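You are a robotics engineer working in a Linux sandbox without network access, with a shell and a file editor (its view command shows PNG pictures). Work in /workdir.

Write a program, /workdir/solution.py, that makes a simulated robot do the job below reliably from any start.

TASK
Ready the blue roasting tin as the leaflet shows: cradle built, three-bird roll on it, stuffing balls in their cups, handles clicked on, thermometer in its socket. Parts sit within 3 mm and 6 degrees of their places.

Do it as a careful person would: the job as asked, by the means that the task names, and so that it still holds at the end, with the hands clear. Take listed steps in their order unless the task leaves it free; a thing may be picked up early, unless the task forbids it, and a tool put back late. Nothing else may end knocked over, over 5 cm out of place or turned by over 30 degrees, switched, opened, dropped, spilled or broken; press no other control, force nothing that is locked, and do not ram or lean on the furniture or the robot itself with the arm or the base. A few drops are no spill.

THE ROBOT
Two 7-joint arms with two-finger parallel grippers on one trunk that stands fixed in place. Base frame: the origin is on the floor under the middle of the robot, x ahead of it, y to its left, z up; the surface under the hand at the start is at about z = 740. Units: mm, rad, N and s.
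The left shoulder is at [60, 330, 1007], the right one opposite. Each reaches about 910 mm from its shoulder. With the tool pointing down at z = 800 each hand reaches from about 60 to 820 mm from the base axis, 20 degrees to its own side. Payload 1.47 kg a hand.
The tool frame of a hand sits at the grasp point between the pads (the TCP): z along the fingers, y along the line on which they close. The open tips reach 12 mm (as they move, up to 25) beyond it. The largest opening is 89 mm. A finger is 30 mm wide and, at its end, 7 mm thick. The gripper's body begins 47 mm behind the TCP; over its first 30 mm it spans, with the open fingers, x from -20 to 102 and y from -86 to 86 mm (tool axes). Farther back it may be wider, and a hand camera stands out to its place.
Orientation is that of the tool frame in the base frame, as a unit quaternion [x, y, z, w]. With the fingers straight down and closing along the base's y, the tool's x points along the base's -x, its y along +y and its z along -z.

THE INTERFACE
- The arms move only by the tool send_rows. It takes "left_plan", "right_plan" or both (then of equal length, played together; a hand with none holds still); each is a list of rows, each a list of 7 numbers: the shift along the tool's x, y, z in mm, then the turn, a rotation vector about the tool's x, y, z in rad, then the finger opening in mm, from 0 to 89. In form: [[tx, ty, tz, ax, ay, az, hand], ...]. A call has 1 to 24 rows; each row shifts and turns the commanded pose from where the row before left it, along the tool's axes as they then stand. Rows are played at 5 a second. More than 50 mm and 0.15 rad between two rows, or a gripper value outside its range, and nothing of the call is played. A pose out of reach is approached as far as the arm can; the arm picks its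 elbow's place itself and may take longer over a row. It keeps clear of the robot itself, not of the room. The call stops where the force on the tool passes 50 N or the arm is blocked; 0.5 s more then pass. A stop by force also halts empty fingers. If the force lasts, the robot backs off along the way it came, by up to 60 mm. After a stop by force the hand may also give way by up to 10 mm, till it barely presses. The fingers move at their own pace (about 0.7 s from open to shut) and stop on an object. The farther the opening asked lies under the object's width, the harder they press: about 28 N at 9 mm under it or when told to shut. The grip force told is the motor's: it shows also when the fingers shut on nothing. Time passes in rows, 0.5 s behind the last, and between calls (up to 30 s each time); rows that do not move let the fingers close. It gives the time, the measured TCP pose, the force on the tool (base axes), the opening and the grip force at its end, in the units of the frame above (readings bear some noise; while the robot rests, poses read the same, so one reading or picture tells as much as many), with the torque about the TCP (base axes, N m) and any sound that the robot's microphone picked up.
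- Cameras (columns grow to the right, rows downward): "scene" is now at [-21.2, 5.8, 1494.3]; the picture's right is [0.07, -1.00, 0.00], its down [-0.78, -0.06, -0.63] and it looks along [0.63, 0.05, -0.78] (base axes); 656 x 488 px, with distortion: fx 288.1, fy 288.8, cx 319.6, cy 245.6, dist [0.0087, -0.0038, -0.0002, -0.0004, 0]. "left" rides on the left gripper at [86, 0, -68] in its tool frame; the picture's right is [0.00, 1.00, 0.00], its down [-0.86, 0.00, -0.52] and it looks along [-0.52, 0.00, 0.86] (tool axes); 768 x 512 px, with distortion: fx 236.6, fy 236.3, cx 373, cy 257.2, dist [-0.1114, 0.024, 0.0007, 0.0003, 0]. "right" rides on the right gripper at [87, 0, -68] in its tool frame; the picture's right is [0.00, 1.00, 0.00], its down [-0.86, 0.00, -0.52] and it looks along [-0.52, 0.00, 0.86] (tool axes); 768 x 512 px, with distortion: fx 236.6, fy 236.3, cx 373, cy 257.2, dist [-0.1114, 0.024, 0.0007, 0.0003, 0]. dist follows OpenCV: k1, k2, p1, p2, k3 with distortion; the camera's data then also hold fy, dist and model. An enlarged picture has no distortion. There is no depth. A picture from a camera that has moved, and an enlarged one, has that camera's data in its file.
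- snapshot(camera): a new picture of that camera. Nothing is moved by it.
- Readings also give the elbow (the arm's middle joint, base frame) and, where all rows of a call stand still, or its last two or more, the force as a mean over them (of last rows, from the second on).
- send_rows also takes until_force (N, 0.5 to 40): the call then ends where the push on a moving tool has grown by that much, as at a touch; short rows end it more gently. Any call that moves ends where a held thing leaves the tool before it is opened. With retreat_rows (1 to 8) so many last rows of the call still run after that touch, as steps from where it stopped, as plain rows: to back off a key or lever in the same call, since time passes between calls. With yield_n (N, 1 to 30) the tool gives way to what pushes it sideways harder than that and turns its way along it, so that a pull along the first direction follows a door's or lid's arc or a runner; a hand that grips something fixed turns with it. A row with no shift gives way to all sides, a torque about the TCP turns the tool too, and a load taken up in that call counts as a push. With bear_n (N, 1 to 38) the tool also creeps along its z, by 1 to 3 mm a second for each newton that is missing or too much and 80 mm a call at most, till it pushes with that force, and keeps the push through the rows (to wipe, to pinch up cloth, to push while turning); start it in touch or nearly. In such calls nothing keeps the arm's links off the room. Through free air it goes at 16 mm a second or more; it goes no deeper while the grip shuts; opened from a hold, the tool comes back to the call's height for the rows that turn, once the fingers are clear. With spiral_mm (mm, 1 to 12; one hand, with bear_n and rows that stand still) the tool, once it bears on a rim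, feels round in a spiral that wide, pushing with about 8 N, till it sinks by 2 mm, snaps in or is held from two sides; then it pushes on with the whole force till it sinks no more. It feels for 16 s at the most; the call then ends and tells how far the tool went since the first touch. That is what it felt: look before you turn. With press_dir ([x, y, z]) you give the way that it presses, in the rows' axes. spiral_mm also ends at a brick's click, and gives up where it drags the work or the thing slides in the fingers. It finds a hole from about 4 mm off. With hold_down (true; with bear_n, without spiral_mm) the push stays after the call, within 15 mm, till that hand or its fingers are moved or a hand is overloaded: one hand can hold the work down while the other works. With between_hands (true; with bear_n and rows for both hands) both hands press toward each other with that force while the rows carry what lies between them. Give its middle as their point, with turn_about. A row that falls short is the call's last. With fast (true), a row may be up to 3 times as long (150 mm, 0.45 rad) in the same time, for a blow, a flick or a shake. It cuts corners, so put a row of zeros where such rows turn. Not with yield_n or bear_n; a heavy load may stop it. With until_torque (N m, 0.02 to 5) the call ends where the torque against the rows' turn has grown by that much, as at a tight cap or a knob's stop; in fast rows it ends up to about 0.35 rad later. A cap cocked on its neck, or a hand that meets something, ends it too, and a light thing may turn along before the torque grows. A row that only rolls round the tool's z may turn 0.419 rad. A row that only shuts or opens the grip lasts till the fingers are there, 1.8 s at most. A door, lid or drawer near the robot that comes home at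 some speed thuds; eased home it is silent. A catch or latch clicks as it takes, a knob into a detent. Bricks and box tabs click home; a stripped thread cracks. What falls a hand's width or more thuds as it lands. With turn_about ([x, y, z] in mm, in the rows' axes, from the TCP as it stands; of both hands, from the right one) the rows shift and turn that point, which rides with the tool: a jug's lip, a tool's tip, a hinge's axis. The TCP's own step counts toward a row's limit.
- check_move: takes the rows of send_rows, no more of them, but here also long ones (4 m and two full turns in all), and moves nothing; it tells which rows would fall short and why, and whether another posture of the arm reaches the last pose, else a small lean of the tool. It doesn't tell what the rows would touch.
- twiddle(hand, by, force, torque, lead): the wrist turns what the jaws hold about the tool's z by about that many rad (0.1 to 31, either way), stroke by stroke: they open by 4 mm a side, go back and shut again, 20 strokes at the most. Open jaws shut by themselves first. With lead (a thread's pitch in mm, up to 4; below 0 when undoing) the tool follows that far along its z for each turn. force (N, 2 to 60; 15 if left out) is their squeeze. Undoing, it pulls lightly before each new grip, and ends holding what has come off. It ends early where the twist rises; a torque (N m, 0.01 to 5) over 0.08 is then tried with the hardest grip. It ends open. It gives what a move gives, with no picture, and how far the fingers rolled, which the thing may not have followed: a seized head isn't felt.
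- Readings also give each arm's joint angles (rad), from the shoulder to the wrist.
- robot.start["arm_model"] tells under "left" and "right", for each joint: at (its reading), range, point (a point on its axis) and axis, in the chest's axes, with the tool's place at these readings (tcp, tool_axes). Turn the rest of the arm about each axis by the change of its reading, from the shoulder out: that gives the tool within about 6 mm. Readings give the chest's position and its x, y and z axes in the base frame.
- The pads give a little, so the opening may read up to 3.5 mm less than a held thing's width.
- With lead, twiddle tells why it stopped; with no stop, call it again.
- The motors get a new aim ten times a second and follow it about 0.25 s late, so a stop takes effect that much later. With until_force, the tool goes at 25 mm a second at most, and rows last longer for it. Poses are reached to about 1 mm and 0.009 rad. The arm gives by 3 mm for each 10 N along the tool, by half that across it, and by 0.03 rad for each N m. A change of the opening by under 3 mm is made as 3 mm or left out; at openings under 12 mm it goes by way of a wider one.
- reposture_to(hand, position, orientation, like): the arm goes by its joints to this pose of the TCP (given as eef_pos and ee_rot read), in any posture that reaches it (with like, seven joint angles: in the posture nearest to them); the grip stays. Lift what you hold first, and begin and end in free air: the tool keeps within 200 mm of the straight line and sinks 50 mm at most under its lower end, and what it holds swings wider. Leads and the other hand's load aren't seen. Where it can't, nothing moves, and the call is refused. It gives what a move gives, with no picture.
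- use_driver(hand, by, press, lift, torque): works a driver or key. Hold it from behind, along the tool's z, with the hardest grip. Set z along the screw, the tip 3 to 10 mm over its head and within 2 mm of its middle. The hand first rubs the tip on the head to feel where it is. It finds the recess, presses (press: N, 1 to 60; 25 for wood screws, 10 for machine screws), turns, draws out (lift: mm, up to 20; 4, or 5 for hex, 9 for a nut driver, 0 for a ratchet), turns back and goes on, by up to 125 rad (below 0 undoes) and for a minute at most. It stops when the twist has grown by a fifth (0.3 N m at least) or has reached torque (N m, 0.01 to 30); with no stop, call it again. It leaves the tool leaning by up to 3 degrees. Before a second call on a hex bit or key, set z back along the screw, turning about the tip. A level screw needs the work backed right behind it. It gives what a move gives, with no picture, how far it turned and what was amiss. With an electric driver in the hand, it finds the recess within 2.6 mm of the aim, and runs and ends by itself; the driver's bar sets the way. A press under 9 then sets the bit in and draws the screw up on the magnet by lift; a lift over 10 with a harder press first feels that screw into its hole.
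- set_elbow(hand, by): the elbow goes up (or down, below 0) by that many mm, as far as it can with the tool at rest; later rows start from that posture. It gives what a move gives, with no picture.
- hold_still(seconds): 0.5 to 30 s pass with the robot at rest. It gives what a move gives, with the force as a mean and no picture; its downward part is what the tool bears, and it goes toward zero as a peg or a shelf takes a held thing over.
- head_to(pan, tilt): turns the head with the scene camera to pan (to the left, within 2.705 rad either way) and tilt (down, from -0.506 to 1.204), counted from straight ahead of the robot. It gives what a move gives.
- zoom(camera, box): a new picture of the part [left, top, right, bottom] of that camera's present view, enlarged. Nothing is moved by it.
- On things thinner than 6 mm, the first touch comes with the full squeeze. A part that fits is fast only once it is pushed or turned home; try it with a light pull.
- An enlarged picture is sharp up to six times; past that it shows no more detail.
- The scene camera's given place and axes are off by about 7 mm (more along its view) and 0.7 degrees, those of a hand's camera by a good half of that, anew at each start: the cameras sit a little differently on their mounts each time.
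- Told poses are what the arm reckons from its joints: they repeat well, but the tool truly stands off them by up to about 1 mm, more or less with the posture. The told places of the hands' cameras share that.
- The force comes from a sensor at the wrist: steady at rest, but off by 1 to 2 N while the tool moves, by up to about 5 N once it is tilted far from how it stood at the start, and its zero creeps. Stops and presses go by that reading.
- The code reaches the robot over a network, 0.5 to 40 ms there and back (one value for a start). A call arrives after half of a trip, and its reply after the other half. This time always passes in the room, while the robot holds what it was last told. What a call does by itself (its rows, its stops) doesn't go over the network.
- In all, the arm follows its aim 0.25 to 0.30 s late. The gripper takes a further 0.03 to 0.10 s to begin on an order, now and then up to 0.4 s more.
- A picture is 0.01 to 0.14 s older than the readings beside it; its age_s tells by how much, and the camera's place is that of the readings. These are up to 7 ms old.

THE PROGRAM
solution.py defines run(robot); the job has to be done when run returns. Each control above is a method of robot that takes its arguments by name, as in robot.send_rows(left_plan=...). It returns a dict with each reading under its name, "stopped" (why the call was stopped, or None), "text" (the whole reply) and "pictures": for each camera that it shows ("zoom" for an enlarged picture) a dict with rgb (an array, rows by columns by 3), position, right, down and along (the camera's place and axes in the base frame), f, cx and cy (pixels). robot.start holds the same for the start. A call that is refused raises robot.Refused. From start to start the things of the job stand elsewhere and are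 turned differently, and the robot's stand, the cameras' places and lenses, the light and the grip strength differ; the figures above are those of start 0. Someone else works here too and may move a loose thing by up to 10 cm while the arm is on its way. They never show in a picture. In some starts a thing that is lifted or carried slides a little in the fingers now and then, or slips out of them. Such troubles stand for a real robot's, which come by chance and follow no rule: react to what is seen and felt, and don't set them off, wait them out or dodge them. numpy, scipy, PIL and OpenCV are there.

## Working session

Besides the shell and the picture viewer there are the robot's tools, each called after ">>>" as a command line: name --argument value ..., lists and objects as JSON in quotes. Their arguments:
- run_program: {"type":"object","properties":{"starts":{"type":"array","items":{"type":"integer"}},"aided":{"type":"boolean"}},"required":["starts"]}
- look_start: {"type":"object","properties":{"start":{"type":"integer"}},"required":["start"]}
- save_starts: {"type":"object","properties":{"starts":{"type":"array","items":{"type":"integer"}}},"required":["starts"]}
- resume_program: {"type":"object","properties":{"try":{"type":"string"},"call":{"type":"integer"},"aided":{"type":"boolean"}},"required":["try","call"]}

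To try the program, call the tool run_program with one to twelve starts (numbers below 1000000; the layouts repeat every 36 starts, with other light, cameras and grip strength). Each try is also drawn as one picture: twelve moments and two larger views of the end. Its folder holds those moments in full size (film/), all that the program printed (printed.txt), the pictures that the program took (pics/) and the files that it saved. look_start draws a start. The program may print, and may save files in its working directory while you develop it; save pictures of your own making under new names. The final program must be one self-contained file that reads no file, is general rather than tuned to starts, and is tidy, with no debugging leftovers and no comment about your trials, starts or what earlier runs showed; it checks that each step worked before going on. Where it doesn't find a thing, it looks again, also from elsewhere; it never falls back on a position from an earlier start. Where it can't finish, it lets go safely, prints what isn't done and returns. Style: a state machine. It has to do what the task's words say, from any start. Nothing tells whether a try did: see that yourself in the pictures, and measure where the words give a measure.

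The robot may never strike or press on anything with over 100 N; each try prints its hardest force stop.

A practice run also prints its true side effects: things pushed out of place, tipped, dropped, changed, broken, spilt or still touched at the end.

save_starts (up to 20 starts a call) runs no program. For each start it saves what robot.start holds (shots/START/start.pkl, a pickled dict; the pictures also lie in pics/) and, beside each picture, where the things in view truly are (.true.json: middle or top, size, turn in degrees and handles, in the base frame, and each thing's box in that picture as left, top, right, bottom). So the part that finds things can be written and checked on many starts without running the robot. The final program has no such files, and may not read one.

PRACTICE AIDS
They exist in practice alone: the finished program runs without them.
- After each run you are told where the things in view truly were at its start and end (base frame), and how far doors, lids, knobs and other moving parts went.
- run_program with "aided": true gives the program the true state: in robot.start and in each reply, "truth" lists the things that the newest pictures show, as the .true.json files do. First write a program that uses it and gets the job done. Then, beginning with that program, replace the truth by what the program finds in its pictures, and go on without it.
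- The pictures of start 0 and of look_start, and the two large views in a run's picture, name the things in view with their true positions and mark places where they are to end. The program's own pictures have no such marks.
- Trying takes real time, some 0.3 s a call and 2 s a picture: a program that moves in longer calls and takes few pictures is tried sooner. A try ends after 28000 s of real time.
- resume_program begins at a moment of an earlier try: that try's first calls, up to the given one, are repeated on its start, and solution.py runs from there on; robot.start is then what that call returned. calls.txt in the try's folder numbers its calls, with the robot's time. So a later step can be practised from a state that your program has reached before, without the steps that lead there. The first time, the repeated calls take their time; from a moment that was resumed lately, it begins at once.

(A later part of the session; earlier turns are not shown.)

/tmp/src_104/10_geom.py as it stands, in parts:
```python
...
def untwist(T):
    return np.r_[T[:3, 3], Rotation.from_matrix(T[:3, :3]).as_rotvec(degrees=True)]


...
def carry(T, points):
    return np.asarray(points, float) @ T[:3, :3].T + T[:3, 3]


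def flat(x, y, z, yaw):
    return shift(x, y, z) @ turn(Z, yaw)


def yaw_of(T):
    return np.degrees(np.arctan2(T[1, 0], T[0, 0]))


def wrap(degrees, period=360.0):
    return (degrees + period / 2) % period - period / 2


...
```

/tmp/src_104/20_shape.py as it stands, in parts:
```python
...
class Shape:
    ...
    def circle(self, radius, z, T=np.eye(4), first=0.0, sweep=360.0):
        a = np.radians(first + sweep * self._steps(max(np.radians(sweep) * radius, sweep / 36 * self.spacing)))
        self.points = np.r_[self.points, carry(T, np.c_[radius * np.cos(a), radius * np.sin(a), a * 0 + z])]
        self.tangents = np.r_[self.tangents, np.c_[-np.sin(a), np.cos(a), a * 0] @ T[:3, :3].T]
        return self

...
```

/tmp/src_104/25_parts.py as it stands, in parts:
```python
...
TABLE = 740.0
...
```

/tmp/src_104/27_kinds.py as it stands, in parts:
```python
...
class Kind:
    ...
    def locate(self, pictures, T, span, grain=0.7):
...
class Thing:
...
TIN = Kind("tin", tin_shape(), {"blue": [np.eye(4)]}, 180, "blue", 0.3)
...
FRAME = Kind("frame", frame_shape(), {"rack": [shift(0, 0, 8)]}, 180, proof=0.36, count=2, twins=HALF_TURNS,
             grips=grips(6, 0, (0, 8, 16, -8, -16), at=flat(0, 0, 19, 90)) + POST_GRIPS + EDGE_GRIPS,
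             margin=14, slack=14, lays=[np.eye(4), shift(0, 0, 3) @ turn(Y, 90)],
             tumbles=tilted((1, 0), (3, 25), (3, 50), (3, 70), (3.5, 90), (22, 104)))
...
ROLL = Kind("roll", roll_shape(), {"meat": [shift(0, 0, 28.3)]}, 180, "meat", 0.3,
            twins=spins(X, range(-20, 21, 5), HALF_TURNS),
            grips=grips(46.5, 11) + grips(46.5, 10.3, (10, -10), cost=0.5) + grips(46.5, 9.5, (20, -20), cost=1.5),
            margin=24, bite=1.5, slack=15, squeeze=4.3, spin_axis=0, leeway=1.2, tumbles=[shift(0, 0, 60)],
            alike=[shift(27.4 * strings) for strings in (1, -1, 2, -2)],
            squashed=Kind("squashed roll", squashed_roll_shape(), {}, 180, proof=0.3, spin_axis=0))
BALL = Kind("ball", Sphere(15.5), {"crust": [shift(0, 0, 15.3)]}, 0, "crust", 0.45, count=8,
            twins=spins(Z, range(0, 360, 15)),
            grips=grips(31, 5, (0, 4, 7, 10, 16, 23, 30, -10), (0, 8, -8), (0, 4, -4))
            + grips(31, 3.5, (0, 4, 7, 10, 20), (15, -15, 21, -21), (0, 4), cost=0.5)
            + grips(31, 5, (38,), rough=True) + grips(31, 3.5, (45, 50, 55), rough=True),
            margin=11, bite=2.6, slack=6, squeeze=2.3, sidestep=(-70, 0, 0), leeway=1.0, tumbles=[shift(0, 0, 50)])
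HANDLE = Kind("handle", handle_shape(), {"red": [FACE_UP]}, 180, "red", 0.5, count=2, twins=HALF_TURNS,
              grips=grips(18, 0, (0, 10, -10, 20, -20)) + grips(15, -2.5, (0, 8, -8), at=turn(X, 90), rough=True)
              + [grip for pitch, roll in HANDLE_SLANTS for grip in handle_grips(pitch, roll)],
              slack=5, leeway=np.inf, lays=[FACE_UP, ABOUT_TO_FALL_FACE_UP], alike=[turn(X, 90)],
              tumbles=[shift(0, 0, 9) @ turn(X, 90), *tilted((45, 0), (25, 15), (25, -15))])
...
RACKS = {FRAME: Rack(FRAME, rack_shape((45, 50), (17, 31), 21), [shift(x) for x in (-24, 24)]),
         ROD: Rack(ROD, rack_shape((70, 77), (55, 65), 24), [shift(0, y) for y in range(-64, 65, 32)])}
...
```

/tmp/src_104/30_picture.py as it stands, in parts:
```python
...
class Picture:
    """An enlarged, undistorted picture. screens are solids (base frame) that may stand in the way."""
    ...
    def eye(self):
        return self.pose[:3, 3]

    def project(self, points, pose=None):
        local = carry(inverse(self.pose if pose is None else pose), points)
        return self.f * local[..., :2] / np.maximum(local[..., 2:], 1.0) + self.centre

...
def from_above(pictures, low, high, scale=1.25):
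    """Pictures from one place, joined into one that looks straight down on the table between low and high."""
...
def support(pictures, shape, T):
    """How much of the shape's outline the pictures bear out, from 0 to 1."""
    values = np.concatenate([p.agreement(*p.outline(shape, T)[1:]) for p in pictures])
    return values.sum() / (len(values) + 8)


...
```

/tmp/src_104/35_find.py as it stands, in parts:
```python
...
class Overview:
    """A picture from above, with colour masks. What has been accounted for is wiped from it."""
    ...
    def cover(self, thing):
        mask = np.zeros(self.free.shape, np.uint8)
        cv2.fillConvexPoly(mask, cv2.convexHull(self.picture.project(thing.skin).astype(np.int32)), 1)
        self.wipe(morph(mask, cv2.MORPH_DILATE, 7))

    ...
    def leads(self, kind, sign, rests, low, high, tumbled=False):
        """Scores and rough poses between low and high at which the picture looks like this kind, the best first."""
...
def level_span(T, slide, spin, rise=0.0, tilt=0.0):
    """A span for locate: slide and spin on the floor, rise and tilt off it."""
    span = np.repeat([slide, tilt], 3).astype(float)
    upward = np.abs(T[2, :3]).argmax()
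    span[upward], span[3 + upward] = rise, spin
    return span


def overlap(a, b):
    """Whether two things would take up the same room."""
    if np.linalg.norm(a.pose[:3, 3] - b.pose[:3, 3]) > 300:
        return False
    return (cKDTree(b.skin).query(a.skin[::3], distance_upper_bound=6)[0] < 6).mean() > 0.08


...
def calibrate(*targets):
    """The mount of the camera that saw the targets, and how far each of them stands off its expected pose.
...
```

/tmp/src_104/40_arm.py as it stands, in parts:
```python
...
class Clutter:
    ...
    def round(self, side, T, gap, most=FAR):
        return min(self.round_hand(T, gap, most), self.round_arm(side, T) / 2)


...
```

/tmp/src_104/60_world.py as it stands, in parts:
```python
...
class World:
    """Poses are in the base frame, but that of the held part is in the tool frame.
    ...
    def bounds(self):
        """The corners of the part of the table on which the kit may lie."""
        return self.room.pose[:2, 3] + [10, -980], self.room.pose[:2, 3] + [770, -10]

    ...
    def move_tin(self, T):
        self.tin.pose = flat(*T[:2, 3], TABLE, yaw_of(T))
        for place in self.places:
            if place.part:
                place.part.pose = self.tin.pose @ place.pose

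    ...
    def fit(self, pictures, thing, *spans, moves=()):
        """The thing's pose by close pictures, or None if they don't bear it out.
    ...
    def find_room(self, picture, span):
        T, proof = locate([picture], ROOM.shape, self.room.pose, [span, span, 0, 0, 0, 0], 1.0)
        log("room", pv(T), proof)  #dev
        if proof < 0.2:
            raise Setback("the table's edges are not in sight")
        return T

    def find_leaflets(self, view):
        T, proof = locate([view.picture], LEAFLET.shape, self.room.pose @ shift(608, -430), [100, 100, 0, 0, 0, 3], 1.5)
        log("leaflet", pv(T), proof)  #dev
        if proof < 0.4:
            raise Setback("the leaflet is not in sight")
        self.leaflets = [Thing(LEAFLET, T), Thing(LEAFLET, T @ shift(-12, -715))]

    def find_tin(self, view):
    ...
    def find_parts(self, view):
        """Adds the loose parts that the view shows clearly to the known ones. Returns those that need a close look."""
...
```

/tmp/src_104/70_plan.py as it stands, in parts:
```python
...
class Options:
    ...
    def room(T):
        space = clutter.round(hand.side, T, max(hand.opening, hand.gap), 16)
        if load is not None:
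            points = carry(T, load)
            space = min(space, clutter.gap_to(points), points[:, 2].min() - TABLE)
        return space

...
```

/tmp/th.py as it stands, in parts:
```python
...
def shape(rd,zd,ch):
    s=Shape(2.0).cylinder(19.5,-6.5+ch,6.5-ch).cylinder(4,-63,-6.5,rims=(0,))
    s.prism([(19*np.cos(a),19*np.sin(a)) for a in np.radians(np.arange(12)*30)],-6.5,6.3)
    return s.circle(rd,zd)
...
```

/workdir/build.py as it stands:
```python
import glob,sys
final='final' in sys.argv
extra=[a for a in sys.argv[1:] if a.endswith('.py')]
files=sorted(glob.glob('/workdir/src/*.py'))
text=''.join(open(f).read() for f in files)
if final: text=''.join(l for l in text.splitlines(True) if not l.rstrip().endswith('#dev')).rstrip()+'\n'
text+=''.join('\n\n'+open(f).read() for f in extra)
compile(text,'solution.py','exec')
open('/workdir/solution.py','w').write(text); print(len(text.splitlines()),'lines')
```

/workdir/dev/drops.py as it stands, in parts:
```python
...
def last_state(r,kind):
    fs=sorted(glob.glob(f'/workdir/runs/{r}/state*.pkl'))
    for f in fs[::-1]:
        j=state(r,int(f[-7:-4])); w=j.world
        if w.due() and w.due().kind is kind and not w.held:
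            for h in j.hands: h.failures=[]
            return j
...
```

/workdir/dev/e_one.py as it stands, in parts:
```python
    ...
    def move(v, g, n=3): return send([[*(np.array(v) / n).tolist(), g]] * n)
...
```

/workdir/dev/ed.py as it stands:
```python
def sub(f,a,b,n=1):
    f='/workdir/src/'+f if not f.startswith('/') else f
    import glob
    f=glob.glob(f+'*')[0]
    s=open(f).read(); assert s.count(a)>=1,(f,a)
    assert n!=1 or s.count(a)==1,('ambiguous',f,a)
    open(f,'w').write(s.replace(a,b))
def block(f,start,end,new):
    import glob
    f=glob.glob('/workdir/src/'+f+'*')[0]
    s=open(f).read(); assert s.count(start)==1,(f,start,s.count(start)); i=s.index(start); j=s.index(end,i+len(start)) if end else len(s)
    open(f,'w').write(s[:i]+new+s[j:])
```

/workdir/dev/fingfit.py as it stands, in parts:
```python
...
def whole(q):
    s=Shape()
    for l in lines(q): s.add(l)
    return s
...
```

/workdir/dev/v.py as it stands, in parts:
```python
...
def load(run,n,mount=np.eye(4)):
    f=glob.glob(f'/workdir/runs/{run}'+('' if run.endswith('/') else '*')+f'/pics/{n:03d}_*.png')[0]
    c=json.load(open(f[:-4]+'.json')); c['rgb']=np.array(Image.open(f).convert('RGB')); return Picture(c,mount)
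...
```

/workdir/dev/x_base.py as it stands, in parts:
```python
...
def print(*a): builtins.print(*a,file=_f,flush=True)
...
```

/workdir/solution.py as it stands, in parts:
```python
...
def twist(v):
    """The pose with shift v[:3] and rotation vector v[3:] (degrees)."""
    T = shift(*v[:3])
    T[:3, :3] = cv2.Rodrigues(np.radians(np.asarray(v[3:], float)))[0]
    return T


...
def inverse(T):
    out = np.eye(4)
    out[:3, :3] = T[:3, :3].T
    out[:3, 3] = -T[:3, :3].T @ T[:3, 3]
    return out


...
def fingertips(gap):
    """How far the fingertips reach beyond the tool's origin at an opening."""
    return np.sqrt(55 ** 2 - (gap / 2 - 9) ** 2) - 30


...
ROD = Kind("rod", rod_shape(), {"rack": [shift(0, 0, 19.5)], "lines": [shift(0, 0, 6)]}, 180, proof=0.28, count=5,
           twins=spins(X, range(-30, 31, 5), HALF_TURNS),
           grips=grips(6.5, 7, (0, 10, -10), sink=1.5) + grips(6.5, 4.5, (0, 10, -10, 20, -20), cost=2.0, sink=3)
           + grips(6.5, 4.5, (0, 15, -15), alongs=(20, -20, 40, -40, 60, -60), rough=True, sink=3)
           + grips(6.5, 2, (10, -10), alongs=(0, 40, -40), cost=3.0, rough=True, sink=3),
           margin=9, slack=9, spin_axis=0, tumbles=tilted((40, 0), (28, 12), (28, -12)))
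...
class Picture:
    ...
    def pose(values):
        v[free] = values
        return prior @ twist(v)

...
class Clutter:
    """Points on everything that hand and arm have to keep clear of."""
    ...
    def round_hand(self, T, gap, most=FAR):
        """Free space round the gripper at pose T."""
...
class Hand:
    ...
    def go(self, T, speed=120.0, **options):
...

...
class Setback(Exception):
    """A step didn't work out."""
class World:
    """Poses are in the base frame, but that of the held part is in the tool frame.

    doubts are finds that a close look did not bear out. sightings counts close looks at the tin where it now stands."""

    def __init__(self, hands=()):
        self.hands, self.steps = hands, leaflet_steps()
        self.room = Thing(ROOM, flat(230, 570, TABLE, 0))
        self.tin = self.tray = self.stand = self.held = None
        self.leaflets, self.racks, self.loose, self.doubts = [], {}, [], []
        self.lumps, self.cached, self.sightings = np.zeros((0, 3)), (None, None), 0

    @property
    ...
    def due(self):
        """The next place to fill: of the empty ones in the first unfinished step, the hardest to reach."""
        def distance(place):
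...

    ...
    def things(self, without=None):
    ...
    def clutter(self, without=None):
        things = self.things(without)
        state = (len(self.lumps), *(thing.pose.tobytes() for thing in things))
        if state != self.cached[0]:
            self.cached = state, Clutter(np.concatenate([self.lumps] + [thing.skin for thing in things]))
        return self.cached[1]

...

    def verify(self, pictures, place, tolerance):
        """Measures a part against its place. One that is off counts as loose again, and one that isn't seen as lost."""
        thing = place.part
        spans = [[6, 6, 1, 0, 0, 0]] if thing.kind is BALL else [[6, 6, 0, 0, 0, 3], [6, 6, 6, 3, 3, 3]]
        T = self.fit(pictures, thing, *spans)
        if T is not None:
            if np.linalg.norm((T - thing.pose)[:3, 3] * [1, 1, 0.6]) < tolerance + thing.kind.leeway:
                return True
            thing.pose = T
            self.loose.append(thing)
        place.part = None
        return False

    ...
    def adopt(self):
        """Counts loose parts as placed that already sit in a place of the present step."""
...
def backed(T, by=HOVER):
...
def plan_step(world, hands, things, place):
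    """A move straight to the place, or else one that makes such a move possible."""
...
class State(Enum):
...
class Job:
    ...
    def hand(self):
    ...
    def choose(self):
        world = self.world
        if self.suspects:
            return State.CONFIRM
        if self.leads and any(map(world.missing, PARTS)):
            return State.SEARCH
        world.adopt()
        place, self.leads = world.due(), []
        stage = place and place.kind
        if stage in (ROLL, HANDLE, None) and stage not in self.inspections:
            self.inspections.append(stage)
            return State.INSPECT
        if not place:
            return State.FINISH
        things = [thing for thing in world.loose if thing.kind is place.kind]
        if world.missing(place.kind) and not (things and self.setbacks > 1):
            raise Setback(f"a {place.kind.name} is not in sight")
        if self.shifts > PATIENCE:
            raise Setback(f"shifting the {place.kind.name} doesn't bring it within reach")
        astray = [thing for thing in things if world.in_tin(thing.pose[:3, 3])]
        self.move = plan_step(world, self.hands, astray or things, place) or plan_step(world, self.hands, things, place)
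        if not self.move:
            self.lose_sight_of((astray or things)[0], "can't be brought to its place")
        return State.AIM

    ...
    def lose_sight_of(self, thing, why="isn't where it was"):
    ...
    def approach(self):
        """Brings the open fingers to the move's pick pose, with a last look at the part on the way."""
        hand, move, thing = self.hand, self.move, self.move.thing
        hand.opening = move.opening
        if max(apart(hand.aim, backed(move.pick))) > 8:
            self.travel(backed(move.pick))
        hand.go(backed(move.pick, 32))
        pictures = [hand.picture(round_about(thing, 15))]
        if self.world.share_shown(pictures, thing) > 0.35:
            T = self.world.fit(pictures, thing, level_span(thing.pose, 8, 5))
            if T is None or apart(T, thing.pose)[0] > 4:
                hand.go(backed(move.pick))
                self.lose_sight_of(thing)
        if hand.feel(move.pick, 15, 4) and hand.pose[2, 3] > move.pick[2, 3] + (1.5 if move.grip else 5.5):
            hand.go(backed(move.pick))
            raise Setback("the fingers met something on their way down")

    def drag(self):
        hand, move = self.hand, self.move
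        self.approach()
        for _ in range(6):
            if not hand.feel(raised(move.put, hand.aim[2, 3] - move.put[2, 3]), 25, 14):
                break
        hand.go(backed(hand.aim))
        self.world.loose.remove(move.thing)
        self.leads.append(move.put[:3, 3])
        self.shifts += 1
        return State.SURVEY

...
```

```bash
cd /workdir && python3 build.py && sed -n 97,112p src/25_parts.py && sed -n 1,40p dev/drops.py && sed -n 60,125p src/35_find.py && python3 - <<'EOF'
import json,glob,re
out=[]
for f in sorted(glob.glob('/workdir/runs/104_start273/pics/*_zoom.json'),key=lambda p:int(re.findall(r'(\d+)_zoom',p)[0])):
    d=json.load(open(f)); n=int(re.findall(r'(\d+)_zoom',f)[0])
    if d['position'][2]>1400: out.append(n)
print(out, list(d.keys()))
EOF
```

```text
2608 lines
def rack_shape(half, rail, height):
    """A plate with two rails along y."""
    s = Shape(4.0).box((-half[0], -half[1], 0), (*half, 7.5), edges=True)
    for k in (1, -1):
        s.box((k * rail[0], -half[1], 7), (k * rail[1], half[1], height))
    return s


def leaflet_shape():
    """Origin in the middle of the lower edge; the board leans back toward +x."""
    board = Shape(5.0, 12.0).box((0, -210, 0), (1, 210, 305), turn(Y, 17.5), edges=True)
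    return board.line([(0, -200, 9), (0, 200, 9)], turn(Y, 17.5))


def fingers_shape():
    """The edges of the fully open fingers that the hand's own camera sees, in the tool frame."""
import sys; sys.path.insert(0,'/workdir/dev')
from plantest2 import *
def last_state(r,kind):
    fs=sorted(glob.glob(f'/workdir/runs/{r}/state*.pkl'))
    for f in fs[::-1]:
        j=state(r,int(f[-7:-4])); w=j.world
        if w.due() and w.due().kind is kind and not w.held:
            for h in j.hands: h.failures=[]
            return j
def samples(w,kind,lays,n,rng):
    w.loose=[t for t in w.loose if t.kind is not kind]; cl=w.clutter(); out=[]; skin=kind.shape.skin[::2]
    while len(out)<n:
        p=w.tin.pose[:2,3]+rng.uniform(-1,1,2)*[230,260]
        if w.in_tin((*p,740)) or p[0]>w.leaflets[0].pose[0,3]-15: continue
        T=flat(*p,w.floor((*p,740)),rng.uniform(0,360))@lays[rng.integers(len(lays))]
        pts=carry(T,skin)
        if any(w.in_tin(q) for q in pts[::9]) or pts[:,0].max()>w.leaflets[0].pose[0,3]+3: continue
        if 1.2<cl.gap_to(pts)<3.5: out.append(T)
    return out
def pickable(w,hands,t,holds):
    cl=w.clutter(t); ok=np.zeros(len(holds),bool); starts=(t.pose@np.array(t.kind.twins))[None]
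    for h in hands:
        o=Options(h,holds,starts,lambda _:cl,t.kind.margin)
        for k in range(len(holds)):
            while not ok[k] and np.isfinite(o.costs[k].min()):
                if o.settled(k): ok[k]=True
    return ok
if __name__=='__main__':
    rng=np.random.default_rng(0); S=[]
    base=list(THERMOMETER.grips)
    extra={f'face d{d} o{o}':grips(13,d,offsets=(o,-o) if o else (0,),at=turn(X,90),rough=True) for d,o in ((-7,0),(-7,5),(-7,9),(-10,0),(-10,5),(-10,9),(-12,0),(-12,6))}
    for r in ('100_start217','100_start219','100_start222','100_start227','100_start231','100_start233'):
        j=last_state(r,THERMOMETER); w=j.world
        for T in samples(w,THERMOMETER,[ON_TIP,ON_TIP,ON_RIM],12,rng):
            t=Thing(THERMOMETER,T); w.loose.append(t)
            if not pickable(w,j.hands,t,base).any():
                print(r[4:],pv(T)[:24],'tin',carry(inverse(w.tin.pose),T[:3,3])[:2].round(),[k for k,g in extra.items() if pickable(w,j.hands,t,g).any()],flush=True); S.append((r,T))
            w.loose.remove(t)
    pickle.dump(S,open('/tmp/hard.pkl','wb')); print(len(S),'of 72')
        yaws = np.linspace(0, period, int(np.radians(period) * size / 3 / step) + 1, endpoint=False)
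        grid = np.stack(np.meshgrid(np.arange(low[0], high[0], step), np.arange(low[1], high[1], step), [TABLE]), -1)
        grid, leads = grid.reshape(-1, 3), []
        field = np.pad(picture.field(0.4 * step * picture.scale(grid[0])), 1)
        for rest in rests:
            origins = grid[self.sample(seeds, grid + rest[:3, 3])]
            tiles = np.floor((origins[:, :2] - low) / (130 if tumbled else 260)) @ [100, 1]
            for tile, yaw in itertools.product(np.unique(tiles), yaws):
                spots = origins[tiles == tile]
                T = flat(*spots.mean(0), yaw) @ rest
                offsets = (spots - spots.mean(0))[:, None]
                points, pixels, normals = picture.outline(shape, T, 70, framed=False, screened=False)
                scales = (picture.f / (picture.eye[2] - carry(T, points)[:, 2])).astype(np.float32)
                u, v = ((np.float32(pixels[:, k] + 1.5) - np.float32(offsets[..., 1 - k]) * scales)
                        .clip(0, picture.size[k] + 1).astype(np.int32) for k in (0, 1))
                scores = (field[v, u] @ np.complex64((normals @ [1, -1j]) ** 2)).real / max(len(points), 1)
                if kind.colour:
                    inner = carry(T, 0.85 * shape.skin[::len(shape.skin) // 30] + 0.15 * middle)
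                    scores *= self.sample(self.masks[kind.colour], inner + offsets).mean(1)
                for _ in range(kind.count + 1):
                    k = scores.argmax()
                    leads.append((scores[k], shift(*offsets[k, 0]) @ T))
                    scores[np.linalg.norm(offsets[:, 0] - offsets[k, 0], axis=1) < 14] = -1
        return sorted((lead for lead in leads if lead[0] > 0.25 * kind.proof), key=lambda lead: -lead[0])

    def hunt(self, kind, low, high, count=1, others=(), wipe=True):
        """Up to count things of a kind, clear of each other and of the others. The usual ways to lie come first."""
        things = []
        for sign, rests in kind.rests.items():
            tried, wanted = {}, count - len(things)
            for _, T in self.leads(kind, sign, rests, np.array(low), np.array(high)) if wanted else ():
                if len(tried) < 2 * wanted + 3 and not any(overlap(Thing(kind, T), other)
                                                           for other in (*tried, *things, *others)):
                    T, proof = locate([self.picture], kind.shape, T, level_span(T, 5, 5 * bool(kind.period)), 1.0)
                    tried[Thing(kind, T)] = proof
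            log(kind.name, sign, [round(float(v), 2) for v in tried.values()])  #dev
            for thing in sorted(tried, key=tried.get, reverse=True):
                if len(things) < count and tried[thing] > kind.proof and not any(overlap(thing, t) for t in things):
                    things.append(thing)
            for thing in things if wipe else ():
                self.cover(thing)
        return things

    def lumps(self):
        """Points on whatever coloured things are left: the flat brown racks, and the rest as tall as it may be."""
        picture = self.picture
        pixels = np.stack(np.meshgrid(*(np.arange(2, n, 5) for n in picture.size)), -1).reshape(-1, 2)
        racks = morph(self.masks["brown"] & self.free, cv2.MORPH_OPEN, 13)
        spots = picture.at_height(pixels, TABLE + 7)
        points = [spots[self.sample(racks, spots)]]
        other = morph(morph(self.masks["tinted"] & self.free & ~self.masks["rack"], cv2.MORPH_OPEN, 9),
                      cv2.MORPH_CLOSE, 15)
        spots = picture.at_height(pixels, TABLE)
        for _ in range(12):
            spots = spots[self.sample(other, spots)] + [0, 0, 6]
            points.append(spots)
        return np.concatenate(points)


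def level_span(T, slide, spin, rise=0.0, tilt=0.0):
    """A span for locate: slide and spin on the floor, rise and tilt off it."""
    span = np.repeat([slide, tilt], 3).astype(float)
    upward = np.abs(T[2, :3]).argmax()
    span[upward], span[3 + upward] = rise, spin
    return span

[7, 8, 9, 10, 11, 12, 50, 51, 52, 53, 54, 55, 56, 57, 724, 725, 726, 727, 728, 729, 743, 744, 745, 746, 747, 748, 772, 773, 774, 775, 776, 777, 790, 791, 792, 793, 794, 795, 819, 820, 821, 822, 823, 824, 837, 838, 839, 840, 841, 842, 866, 867, 868, 869, 870, 871, 884, 885, 886, 887, 888, 889, 912, 913, 914, 915, 916, 917] ['position', 'right', 'down', 'along', 'f', 'cx', 'cy', 'age_s']
```

```bash
cd /workdir && cat > dev/t273.py <<'EOF'
import sys; sys.path.insert(0,'/workdir/dev')
from drops import *
import json
from PIL import Image
def pic(run,n,mount=np.eye(4)):
    d=json.load(open(f'/workdir/runs/{run}/pics/{n:03d}_zoom.json')); d['rgb']=np.array(Image.open(f'/workdir/runs/{run}/pics/{n:03d}_zoom.png').convert('RGB'))
    p=Picture(d,mount); p.number=n; return p
if __name__=='__main__':
    run='104_start273'
    w=World(); v=Overview(from_above([pic(run,n) for n in range(7,13)],(120,-560),(1000,700)))
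    w.room.pose=w.find_room(v.picture,170); w.find_leaflets(v); w.find_tin(v)
    print('tin',pv(w.tin.pose))
    of_tin,of_room=pic(run,50),pic(run,51)
    true=flat(565,160,TABLE,-90 if abs(wrap(yaw_of(w.tin.pose)+90))<45 else 90)
    seen=w.fit([of_tin],w.tin,[48,48,0,0,0,3])
    mount,*_=calibrate((TIN.shape,[0.3,0.3,0.3,0.05,0.05,0.1],[(of_tin,true,seen)]))
    print('mount',untwist(mount).round(2))
    w.move_tin(true)
    v=Overview(from_above([pic(run,n,mount) for n in range(52,58)],(120,-560),(1000,700)))
    w.find_leaflets(v); sus=w.find_parts(v)
    print('racks',{k.name:pv(t.pose) for k,t in w.racks.items()})
    print([(t.kind.name,pv(t.pose)) for t in w.loose if t.kind in (FRAME,HANDLE)],[(t.kind.name,pv(t.pose)) for t in sus])
    v2=Overview(from_above([pic(run,n,mount) for n in range(912,918)],(120,-560),(1000,700)))
    ims=[]
    for vv in (v,v2):
        im=np.ascontiguousarray(vv.whole.rgb).copy()
        for t in w.racks.values():
            for u in vv.whole.project(carry(t.pose,t.kind.shape.points)): cv2.circle(im,(int(u[0]),int(u[1])),0,(0,255,0))
        a,b=vv.whole.project(np.array([(600,580,740.),(330,330,740.)])).astype(int)
        ims.append(cv2.resize(im[min(a[1],b[1]):max(a[1],b[1]),min(a[0],b[0]):max(a[0],b[0])],None,fx=2,fy=2))
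    Image.fromarray(np.hstack(ims).astype(np.uint8)).save('/workdir/m1.png')
EOF
time python3 dev/t273.py
```

```text
tin (581.9 176.6 740.0 yaw -90.3 z 0.000 0.000 1.000)
mount [  3.79   7.77 -13.57  -0.48   0.56  -0.45]
racks {'rod': '(678.9 444.0 740.0 yaw 87.2 z 0.000 0.000 1.000)'}
[('handle', '(432.7 555.9 747.5 yaw 176.9 z 0.000 0.000 1.000)'), ('handle', '(505.7 513.1 747.5 yaw 0.8 z 0.000 0.000 1.000)')] [('frame', '(470.0 401.4 748.0 yaw 83.7 z 0.000 0.000 1.000)'), ('frame', '(475.2 449.1 748.0 yaw 83.7 z 0.000 0.000 1.000)'), ('thermometer', '(728.8 121.4 759.4 yaw -97.5 z -0.142 -0.990 0.000)'), ('thermometer', '(872.2 595.7 759.7 yaw 112.5 z -0.361 0.895 0.264)'), ('thermometer', '(735.2 60.0 808.0 yaw 0.0 z 0.000 0.000 1.000)')]
real	0m15.794s
user	0m25.565s
sys	0m0.323s
```

```bash
cd /workdir && grep -n "^def overlap" -A10 src/*.py | cut -d- -f3-; grep -n "def log" -A8 src/*.py | head -30; sed -n 1,59p src/35_find.py; cat >> dev/t273.py <<'EOF'
    v=Overview(from_above([pic(run,n,mount) for n in range(52,58)],(120,-560),(1000,700)))
    for t in (*w.leaflets,w.tin,*[t for t in w.loose if t.kind in (ROLL,BALL,HANDLE)]): v.cover(t)
    row=RACKS[FRAME].row
    L=v.leads(row,'rack',row.rests['rack'],*map(np.array,w.bounds()))
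    for s,T in L[:8]:
        T2,p=locate([v.picture],row.shape,T,level_span(T,5,5),1.0)
        print(round(float(s),2),pv(T)[:30],pv(T2)[:30],round(float(p),2),[t.kind.name for t in w.loose if overlap(Thing(row,T),t)])
    T=flat(472.6,425.2,740,83.7); print('true',support([v.picture],row.shape,T),[t.kind.name for t in w.loose if overlap(Thing(row,T),t)])
EOF
python3 dev/t273.py | tail -n 10
```

```text
src/35_find.py:127:def overlap(a, b):
    """Whether two things would take up the same room."""
    if np.linalg.norm(a.pose[:3, 3] - b.pose[:3, 3]) > 300:
        return False
    return (cKDTree(b.skin).query(a.skin[::3], distance_upper_bound=6)[0] < 6).mean() > 0.08


def ball_in(picture, centre):
    """The ray to the middle of the ball near centre, its outline (mm, about the middle) and how sure that is."""
    warmth = cv2.GaussianBlur(picture.tone[..., 0] - picture.tone[..., 2], (0, 0), 0.35 * picture.scale(centre))
    angles = np.radians(np.arange(0, 360, 6))
src/15_dev.py:3:def log(*a):  #dev
src/15_dev.py-4-    if not _LOG: _LOG.append(open("log.txt", "w") if "OFFLINE" not in globals() else None); np.set_printoptions(precision=2, suppress=True, linewidth=200)  #dev
src/15_dev.py-5-    print(*[round(float(v), 2) if isinstance(v, (float, np.floating)) else v for v in a], file=_LOG[0], flush=True)  #dev
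src/15_dev.py:6:def log_reply(h, r):  #dev
src/15_dev.py-7-    _CALLS[0] += hasattr(h, 'aim')  #dev
src/15_dev.py-8-    extra = [l for l in r["text"].split("\n") if not l.startswith(("left_", "right_", "t:", "chest", "head pan", "left joints al", "right joints al", "stopped in"))]  #dev
src/15_dev.py-9-    e = untwist(inverse(h.aim) @ h.pose) if hasattr(h, "aim") else 0  #dev
src/15_dev.py-10-    log("   ", h.name[0], "t", r["t"], h.pose[:3, 3], "e", e, "F", h.force, "M", h.torque, "gap", h.gap, h.squeeze, "q", "[" + " ".join("%.3f" % a for a in h.joints) + "]", (r["stopped"] or "")[:(300 if "left the" in (r["stopped"] or "") else 90)], " | ".join(extra)[:300])  #dev
src/15_dev.py-11-def pv(T):  #dev
src/15_dev.py-12-    return "(%.1f %.1f %.1f yaw %.1f z %.3f %.3f %.3f)" % (*T[:3, 3], yaw_of(T), *T[:3, 2])  #dev
src/15_dev.py-13-STOP = [99]  #dev
src/15_dev.py-14-def _plain(o, memo, robot):  #dev
# ---------------------------------------------------------------- finding things on the table

def morph(mask, operation, size):
    return cv2.morphologyEx(mask.astype(np.uint8), operation, np.ones((size, size), np.uint8)) > 0


class Overview:
    """A picture from above, with colour masks. What has been accounted for is wiped from it."""

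    def __init__(self, picture):
        self.picture, self.whole = copy.copy(picture), picture
        self.free = np.ones(picture.rgb.shape[:2], bool)
        self.wipe(morph(picture.rgb.max(2) == 0, cv2.MORPH_DILATE, 9))
        red, green, blue = np.moveaxis(cv2.GaussianBlur(picture.tone, (0, 0), 1.2), 2, 0)
        tints = np.stack([red - blue, green - (red + blue) / 2, (red + green + blue) / 3])
        plain = self.free & (np.abs(tints[0] - np.median(tints[0][self.free])) < 0.1)
        warm, green, light = tints - np.median(tints[:, plain], axis=1)[:, None, None]
        brown = morph((warm > 0.12) & (green > -0.17) & (green < -0.005) & (light < -0.1), cv2.MORPH_OPEN, 3)
        self.masks = {
            "blue": morph(morph(warm < -0.25, cv2.MORPH_OPEN, 5), cv2.MORPH_CLOSE, 110),
            "white": morph(light > 0.15, cv2.MORPH_CLOSE, 50),
            "red": morph((green < -0.17) & (warm > 0.35), cv2.MORPH_CLOSE, 9),
            "brown": morph(brown, cv2.MORPH_CLOSE, 9),
            "rack": morph(morph(brown, cv2.MORPH_CLOSE, 35), cv2.MORPH_DILATE, 21),
            "crust": (warm > 0.2) & (green > -0.03) & (green < 0.11) & (light < 0.35),
            "meat": morph((warm > 0.17) & (np.abs(green) < 0.07) & (light > 0.05), cv2.MORPH_CLOSE, 45),
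            "tinted": morph((warm > 0.2) | (np.abs(green) > 0.07), cv2.MORPH_OPEN, 5)}

    def wipe(self, mask):
        self.free &= ~mask
        self.picture.fields = {0: self.picture.field(0) * self.free}

    def cover(self, thing):
        mask = np.zeros(self.free.shape, np.uint8)
        cv2.fillConvexPoly(mask, cv2.convexHull(self.picture.project(thing.skin).astype(np.int32)), 1)
        self.wipe(morph(mask, cv2.MORPH_DILATE, 7))

    def sample(self, mask, points):
        pixels = self.picture.project(points)
        u, v = np.moveaxis(np.clip(np.rint(pixels), 0, self.picture.size - 1).astype(np.int32), -1, 0)
        return mask[v, u] & self.picture.shows(pixels, 0)

    def seeds(self, kind, sign):
        """The pixels on which the origin of such a thing could be."""
        if sign == "lines":
            return np.abs(self.picture.field(7)) > 0.12
        if sign == "edges":
            return cv2.GaussianBlur(np.abs(self.picture.field(0)), (0, 0), 8) > 0.12
        if sign == "corners":
            mixed = cv2.GaussianBlur(np.abs(self.picture.field(1)), (0, 0), 13) - np.abs(self.picture.field(13))
            return mixed > max(0.05, 1.6 * np.median(mixed[self.free]))
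        breadth = np.median(np.ptp(kind.shape.skin, axis=0)) if sign == kind.colour else 0
        return morph(self.masks[sign] & self.free, cv2.MORPH_ERODE, int(breadth * 0.4) + 1)

    def leads(self, kind, sign, rests, low, high, tumbled=False):
        """Scores and rough poses between low and high at which the picture looks like this kind, the best first."""
        picture, shape, seeds = self.picture, kind.shape, self.seeds(kind, sign)
        middle, size = shape.skin.mean(0), np.ptp(shape.skin, axis=0).max()
        step, period = max(3.0, size / 55), 360 if tumbled and kind is FRAME else kind.period
[('handle', '(432.7 555.9 747.5 yaw 176.9 z 0.000 0.000 1.000)'), ('handle', '(505.7 513.1 747.5 yaw 0.8 z 0.000 0.000 1.000)')] [('frame', '(470.0 401.4 748.0 yaw 83.7 z 0.000 0.000 1.000)'), ('frame', '(475.2 449.1 748.0 yaw 83.7 z 0.000 0.000 1.000)'), ('thermometer', '(728.8 121.4 759.4 yaw -97.5 z -0.142 -0.990 0.000)'), ('thermometer', '(872.2 595.7 759.7 yaw 112.5 z -0.361 0.895 0.264)'), ('thermometer', '(735.2 60.0 808.0 yaw 0.0 z 0.000 0.000 1.000)')]
0.37 (481.5 427.4 740.0 yaw 87.8 z  (479.6 430.9 740.0 yaw 83.2 z  0.33 []
0.33 (475.5 427.4 740.0 yaw 83.4 z  (472.6 425.2 740.0 yaw 83.7 z  0.6 []
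0.3 (472.5 403.4 740.0 yaw 109.8 z (474.3 404.2 740.0 yaw 110.8 z 0.23 []
0.28 (478.5 427.4 740.0 yaw 92.2 z  (474.2 423.0 740.0 yaw 87.6 z  0.31 []
0.28 (475.5 427.4 740.0 yaw 79.0 z  (472.6 425.2 740.0 yaw 83.7 z  0.6 []
0.28 (511.5 406.4 740.0 yaw 122.9 z (509.6 405.0 740.0 yaw 126.7 z 0.23 []
0.27 (463.5 418.4 740.0 yaw 83.4 z  (464.2 418.6 740.0 yaw 84.5 z  0.27 []
0.27 (484.5 391.4 740.0 yaw 122.9 z (481.6 394.7 740.0 yaw 123.4 z 0.2 []
true 0.5978213237549005 []
```

```bash
cd /workdir && grep -l "fingers met" runs/*/printed.txt | while read f; do echo "$f $(grep -c 'fingers met' $f) $(grep -c Stopped $f)"; done | tail -n 30; ls runs/104_start273/pics | grep png | sort -n | awk -F_ '$1>57 && $1<110{printf "%s ",$1}'; echo; grep -n "def finger_boxes" -A14 src/40_arm.py; for r in runs/100_start* runs/098_start*; do echo -n "$(grep -c 'found frames' $r/log.txt)/$(grep -c 'found rods' $r/log.txt) "; done
```

```text
runs/022_start0/printed.txt 6 1
runs/040_start12/printed.txt 2 0
runs/053_start18/printed.txt 1 0
runs/058_start20/printed.txt 1 0
runs/060_start29/printed.txt 1 0
runs/073_start110/printed.txt 2 0
runs/075_start153/printed.txt 1 0
runs/098_start185/printed.txt 1 0
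runs/098_start194/printed.txt 3 0
runs/098_start209/printed.txt 1 0
runs/100_start225/printed.txt 1 0
runs/104_start273/printed.txt 10 1
063 066 070 075 079 082 086 088 090 094 096 100 101 
63:def finger_boxes(gap):
64-    """Boxes (low and high corner, tool frame) round the finger on the +y side: pad, backing and links."""
65-    y, tip = gap / 2, fingertips(gap)
66-    return np.array([[(-15, y, tip - 45), (15, y + 7, tip)],
67-                     [(-9, y, tip - 45), (9, y + 13, tip - 9)],
68-                     [(-15, max(y - 20, 0), -47), (15, y + 18, tip - 41)],
69-                     [(-9, y, -80), (9, y + 34, tip - 51)],
70-                     [(-9, y, -85), (9, min(y + 52, 86), tip - 60)]])
71-
72-
73-BODY_BOXES = np.array([[(-26, 0, -85), (26, 52, -47)], [(-38, 0, -170), (38, 52, -85)],
74-                       [(-56, 0, -126), (0, 20, -83)], [(68, 0, -105), (106, 20, -58)],
75-                       [(25, 0, -135), (90, 12, -88)]], float)
76-
77-
1/1 1/1 1/1 1/1 1/1 1/1 1/1 1/1 1/1 1/1 1/1 1/1 1/1 1/1 1/1 1/1 1/1 1/1 1/1 1/1 1/1 1/1 1/1 1/1 
```

```bash
cd /workdir && cat > /tmp/e2.py <<'EOF'
import sys; sys.path.insert(0,'/workdir/dev')
from ed import *
sub('60','''    doubts are finds that a close look did not bear out. sightings counts close looks at the tin where it now stands."""
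''','''    doubts are finds that a close look did not bear out. lumps are points on nameless things that were seen, and bumps
    on such as were felt. sightings counts close looks at the tin where it now stands."""
''')
sub('60','''        self.lumps, self.cached, self.sightings = np.zeros((0, 3)), (None, None), 0
''','''        self.lumps, self.bumps, self.cached, self.sightings = np.zeros((0, 3)), [], (None, None), 0
''')
sub('60','''        state = (len(self.lumps), *(thing.pose.tobytes() for thing in things))
        if state != self.cached[0]:
            self.cached = state, Clutter(np.concatenate([self.lumps] + [thing.skin for thing in things]))
''','''        state = (len(self.lumps), len(self.bumps), *(thing.pose.tobytes() for thing in things))
        if state != self.cached[0]:
            self.cached = state, Clutter(np.concatenate([self.lumps, *self.bumps, *(thing.skin for thing in things)]))
''')
sub('60','''    def verify(self, pictures, place, tolerance):''','''    def infer_racks(self):
        """Adds the rack under parts that were found one by one, if they lie as in its slots."""
        for kind, rack in RACKS.items():
            poses = np.array([thing.pose for thing in self.loose if thing.kind is kind])
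            if kind not in self.racks and len(poses) == kind.count:
                T = flat(*poses[:, :2, 3].mean(0), TABLE, yaw_of(poses[0]))
                if cKDTree((T @ rack.slots)[:, :3, 3]).query(poses[:, :3, 3])[0].max() < 5:
                    self.racks[kind] = Thing(rack.kind, T)

    def verify(self, pictures, place, tolerance):''')
sub('80','''        world.adopt()
''','''        world.infer_racks()
        world.adopt()
''')
sub('80','''        if not self.move:
            self.lose_sight_of((astray''','''        if not self.move and world.bumps:
            world.bumps.clear()
            return State.CHOOSE
        if not self.move:
            self.lose_sight_of((astray''')
sub('80','''        """Brings the open fingers to the move's pick pose, with a last look at the part on the way."""
''','''        """Brings the open fingers to the move's pick pose, with a last look at the part on the way.

        Where they are stopped on a second try, the spots under their tips count as taken."""
''')
sub('80','''            hand.go(backed(move.pick))
            raise Setback("the fingers met''','''            if self.setbacks:
                tips = itertools.product(range(-15, 16, 5), (hand.gap / 2 + 4, -hand.gap / 2 - 4), [fingertips(hand.gap)])
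                self.world.bumps.append(carry(hand.pose, list(tips)))
            hand.go(backed(move.pick))
            raise Setback("the fingers met''')
sub('80','''        world.loose.remove(move.thing)
        world.held = held =''','''        world.loose.remove(move.thing)
        world.bumps.clear()
        world.held = held =''')
EOF
python3 /tmp/e2.py && python3 build.py && awk 'length>120 && !/#dev/' solution.py; cat > dev/t273b.py <<'EOF'
import sys,time; sys.path.insert(0,'/workdir/dev')
from t273 import *
World.bumps=[]
j=last_state('100_start219',HANDLE); run='104_start273'
w=World(tuple(j.hands)); w.tin=Thing(TIN,flat(565,160,TABLE,-90)); mount=twist([3.79,7.77,-13.57,-0.48,0.56,-0.45])
v=Overview(from_above([pic(run,n,mount) for n in range(52,58)],(120,-560),(1000,700)))
w.room.pose=w.find_room(v.picture,170); w.find_leaflets(v); sus=w.find_parts(v)
w.loose+=[t for t in sus if t.kind is FRAME]; w.infer_racks(); print({k.name:pv(t.pose) for k,t in w.racks.items()})
rack=w.racks[FRAME]
for pl in w.places:
    if pl.kind in (FRAME,ROD,ROLL,BALL): pl.part=Thing(pl.kind,w.tin.pose@pl.pose)
w.loose=[]
v=Overview(from_above([pic(run,n,mount) for n in range(912,918)],(120,-560),(1000,700)))
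pl=w.due(); print(pl.kind.name); pl.part=Thing(pl.kind,w.tin.pose@pl.pose)
for known in (True,False):
    if not known: del w.racks[FRAME]
    w.loose=[]; w.find_parts(Overview(v.whole)); things=[t for t in w.loose if t.kind is HANDLE]; print([pv(t.pose) for t in things])
    for h in j.hands: h.failures=[]
    for k in range(6):
        t0=time.time(); m=plan_step(w,j.hands,things,w.due())
        if not m: print('no plan'); break
        real=Clutter(rack.skin); stop=next((b for b in np.arange(32,-1,-1.0) if real.round_hand(backed(m.pick,b),m.opening)<=0.3),None)
        print(known,m.hand.name,'place' if m.place else 'relay' if m.grip else 'drag',carry(inverse(things[0].pose),m.pick[:3,3]).round(),ang(m.pick),'stop',stop,'%.1fs'%(time.time()-t0))
        if stop is None: break
        m.hand.failures.append(m.pick); g=m.opening
        if k: w.bumps.append(carry(backed(m.pick,stop),list(itertools.product(range(-15,16,5),(g/2+4,-g/2-4),[fingertips(g)]))))
EOF
time python3 dev/t273b.py
```

```text
2628 lines
                tips = itertools.product(range(-15, 16, 5), (hand.gap / 2 + 4, -hand.gap / 2 - 4), [fingertips(hand.gap)])
{'frame': '(472.6 425.2 740.0 yaw 83.7 z 0.000 0.000 1.000)', 'rod': '(678.9 444.0 740.0 yaw 87.2 z 0.000 0.000 1.000)'}
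handle
['(424.2 471.7 747.5 yaw 177.6 z 0.000 0.000 1.000)']
True left relay [28.  0. 25.] ( 396  473 772 y  -2 l 0) stop None 0.3s
['(424.2 471.7 747.5 yaw 177.6 z 0.000 0.000 1.000)']
False left place [ 0.  0. 25.] ( 424  472 772 y  -2 l 0) stop 13.0 0.1s
False left place [ 0.  0. 25.] ( 424  472 772 y 178 l 0) stop 13.0 0.1s
False left relay [52.  0. 25.] ( 372  474 772 y  -2 l 0) stop None 0.3s
real	0m15.916s
user	0m26.606s
sys	0m0.259s
```

```bash
cd /workdir && cat > /tmp/e3.py <<'EOF'
import sys; sys.path.insert(0,'/workdir/dev')
from ed import *
sub('80','''                tips = itertools.product(range(-15, 16, 5), (hand.gap / 2 + 4, -hand.gap / 2 - 4), [fingertips(hand.gap)])
''','''                aside = hand.gap / 2 + 4
                tips = itertools.product(range(-15, 16, 5), (aside, -aside), [fingertips(hand.gap)])
''')
EOF
python3 /tmp/e3.py && python3 build.py final && awk 'length>120' solution.py | wc -l && grep -c "#dev" solution.py; python3 -c "import solution" && cp solution.py /tmp/final_105.py && rm -rf /tmp/src_105 && cp -r src /tmp/src_105 && diff /tmp/final_104.py solution.py
```

```text
2544 lines
0
0
1322c1322,1323
<     doubts are finds that a close look did not bear out. sightings counts close looks at the tin where it now stands."""
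---
>     doubts are finds that a close look did not bear out. lumps are points on nameless things that were seen, and bumps
>     on such as were felt. sightings counts close looks at the tin where it now stands."""
1329c1330
<         self.lumps, self.cached, self.sightings = np.zeros((0, 3)), (None, None), 0
---
>         self.lumps, self.bumps, self.cached, self.sightings = np.zeros((0, 3)), [], (None, None), 0
1359c1360
<         state = (len(self.lumps), *(thing.pose.tobytes() for thing in things))
---
>         state = (len(self.lumps), len(self.bumps), *(thing.pose.tobytes() for thing in things))
1361c1362
<             self.cached = state, Clutter(np.concatenate([self.lumps] + [thing.skin for thing in things]))
---
>             self.cached = state, Clutter(np.concatenate([self.lumps, *self.bumps, *(thing.skin for thing in things)]))
1483a1485,1493
>     def infer_racks(self):
>         """Adds the rack under parts that were found one by one, if they lie as in its slots."""
>         for kind, rack in RACKS.items():
>             poses = np.array([thing.pose for thing in self.loose if thing.kind is kind])
>             if kind not in self.racks and len(poses) == kind.count:
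>                 T = flat(*poses[:, :2, 3].mean(0), TABLE, yaw_of(poses[0]))
>                 if cKDTree((T @ rack.slots)[:, :3, 3]).query(poses[:, :3, 3])[0].max() < 5:
>                     self.racks[kind] = Thing(rack.kind, T)
> 
2173a2184
>         world.infer_racks()
2188a2200,2202
>         if not self.move and world.bumps:
>             world.bumps.clear()
>             return State.CHOOSE
2218c2232,2234
<         """Brings the open fingers to the move's pick pose, with a last look at the part on the way."""
---
>         """Brings the open fingers to the move's pick pose, with a last look at the part on the way.
> 
>         Where they are stopped on a second try, the spots under their tips count as taken."""
2230a2247,2250
>             if self.setbacks:
>                 aside = hand.gap / 2 + 4
>                 tips = itertools.product(range(-15, 16, 5), (aside, -aside), [fingertips(hand.gap)])
>                 self.world.bumps.append(carry(hand.pose, list(tips)))
2259a2280
>         world.bumps.clear()
```

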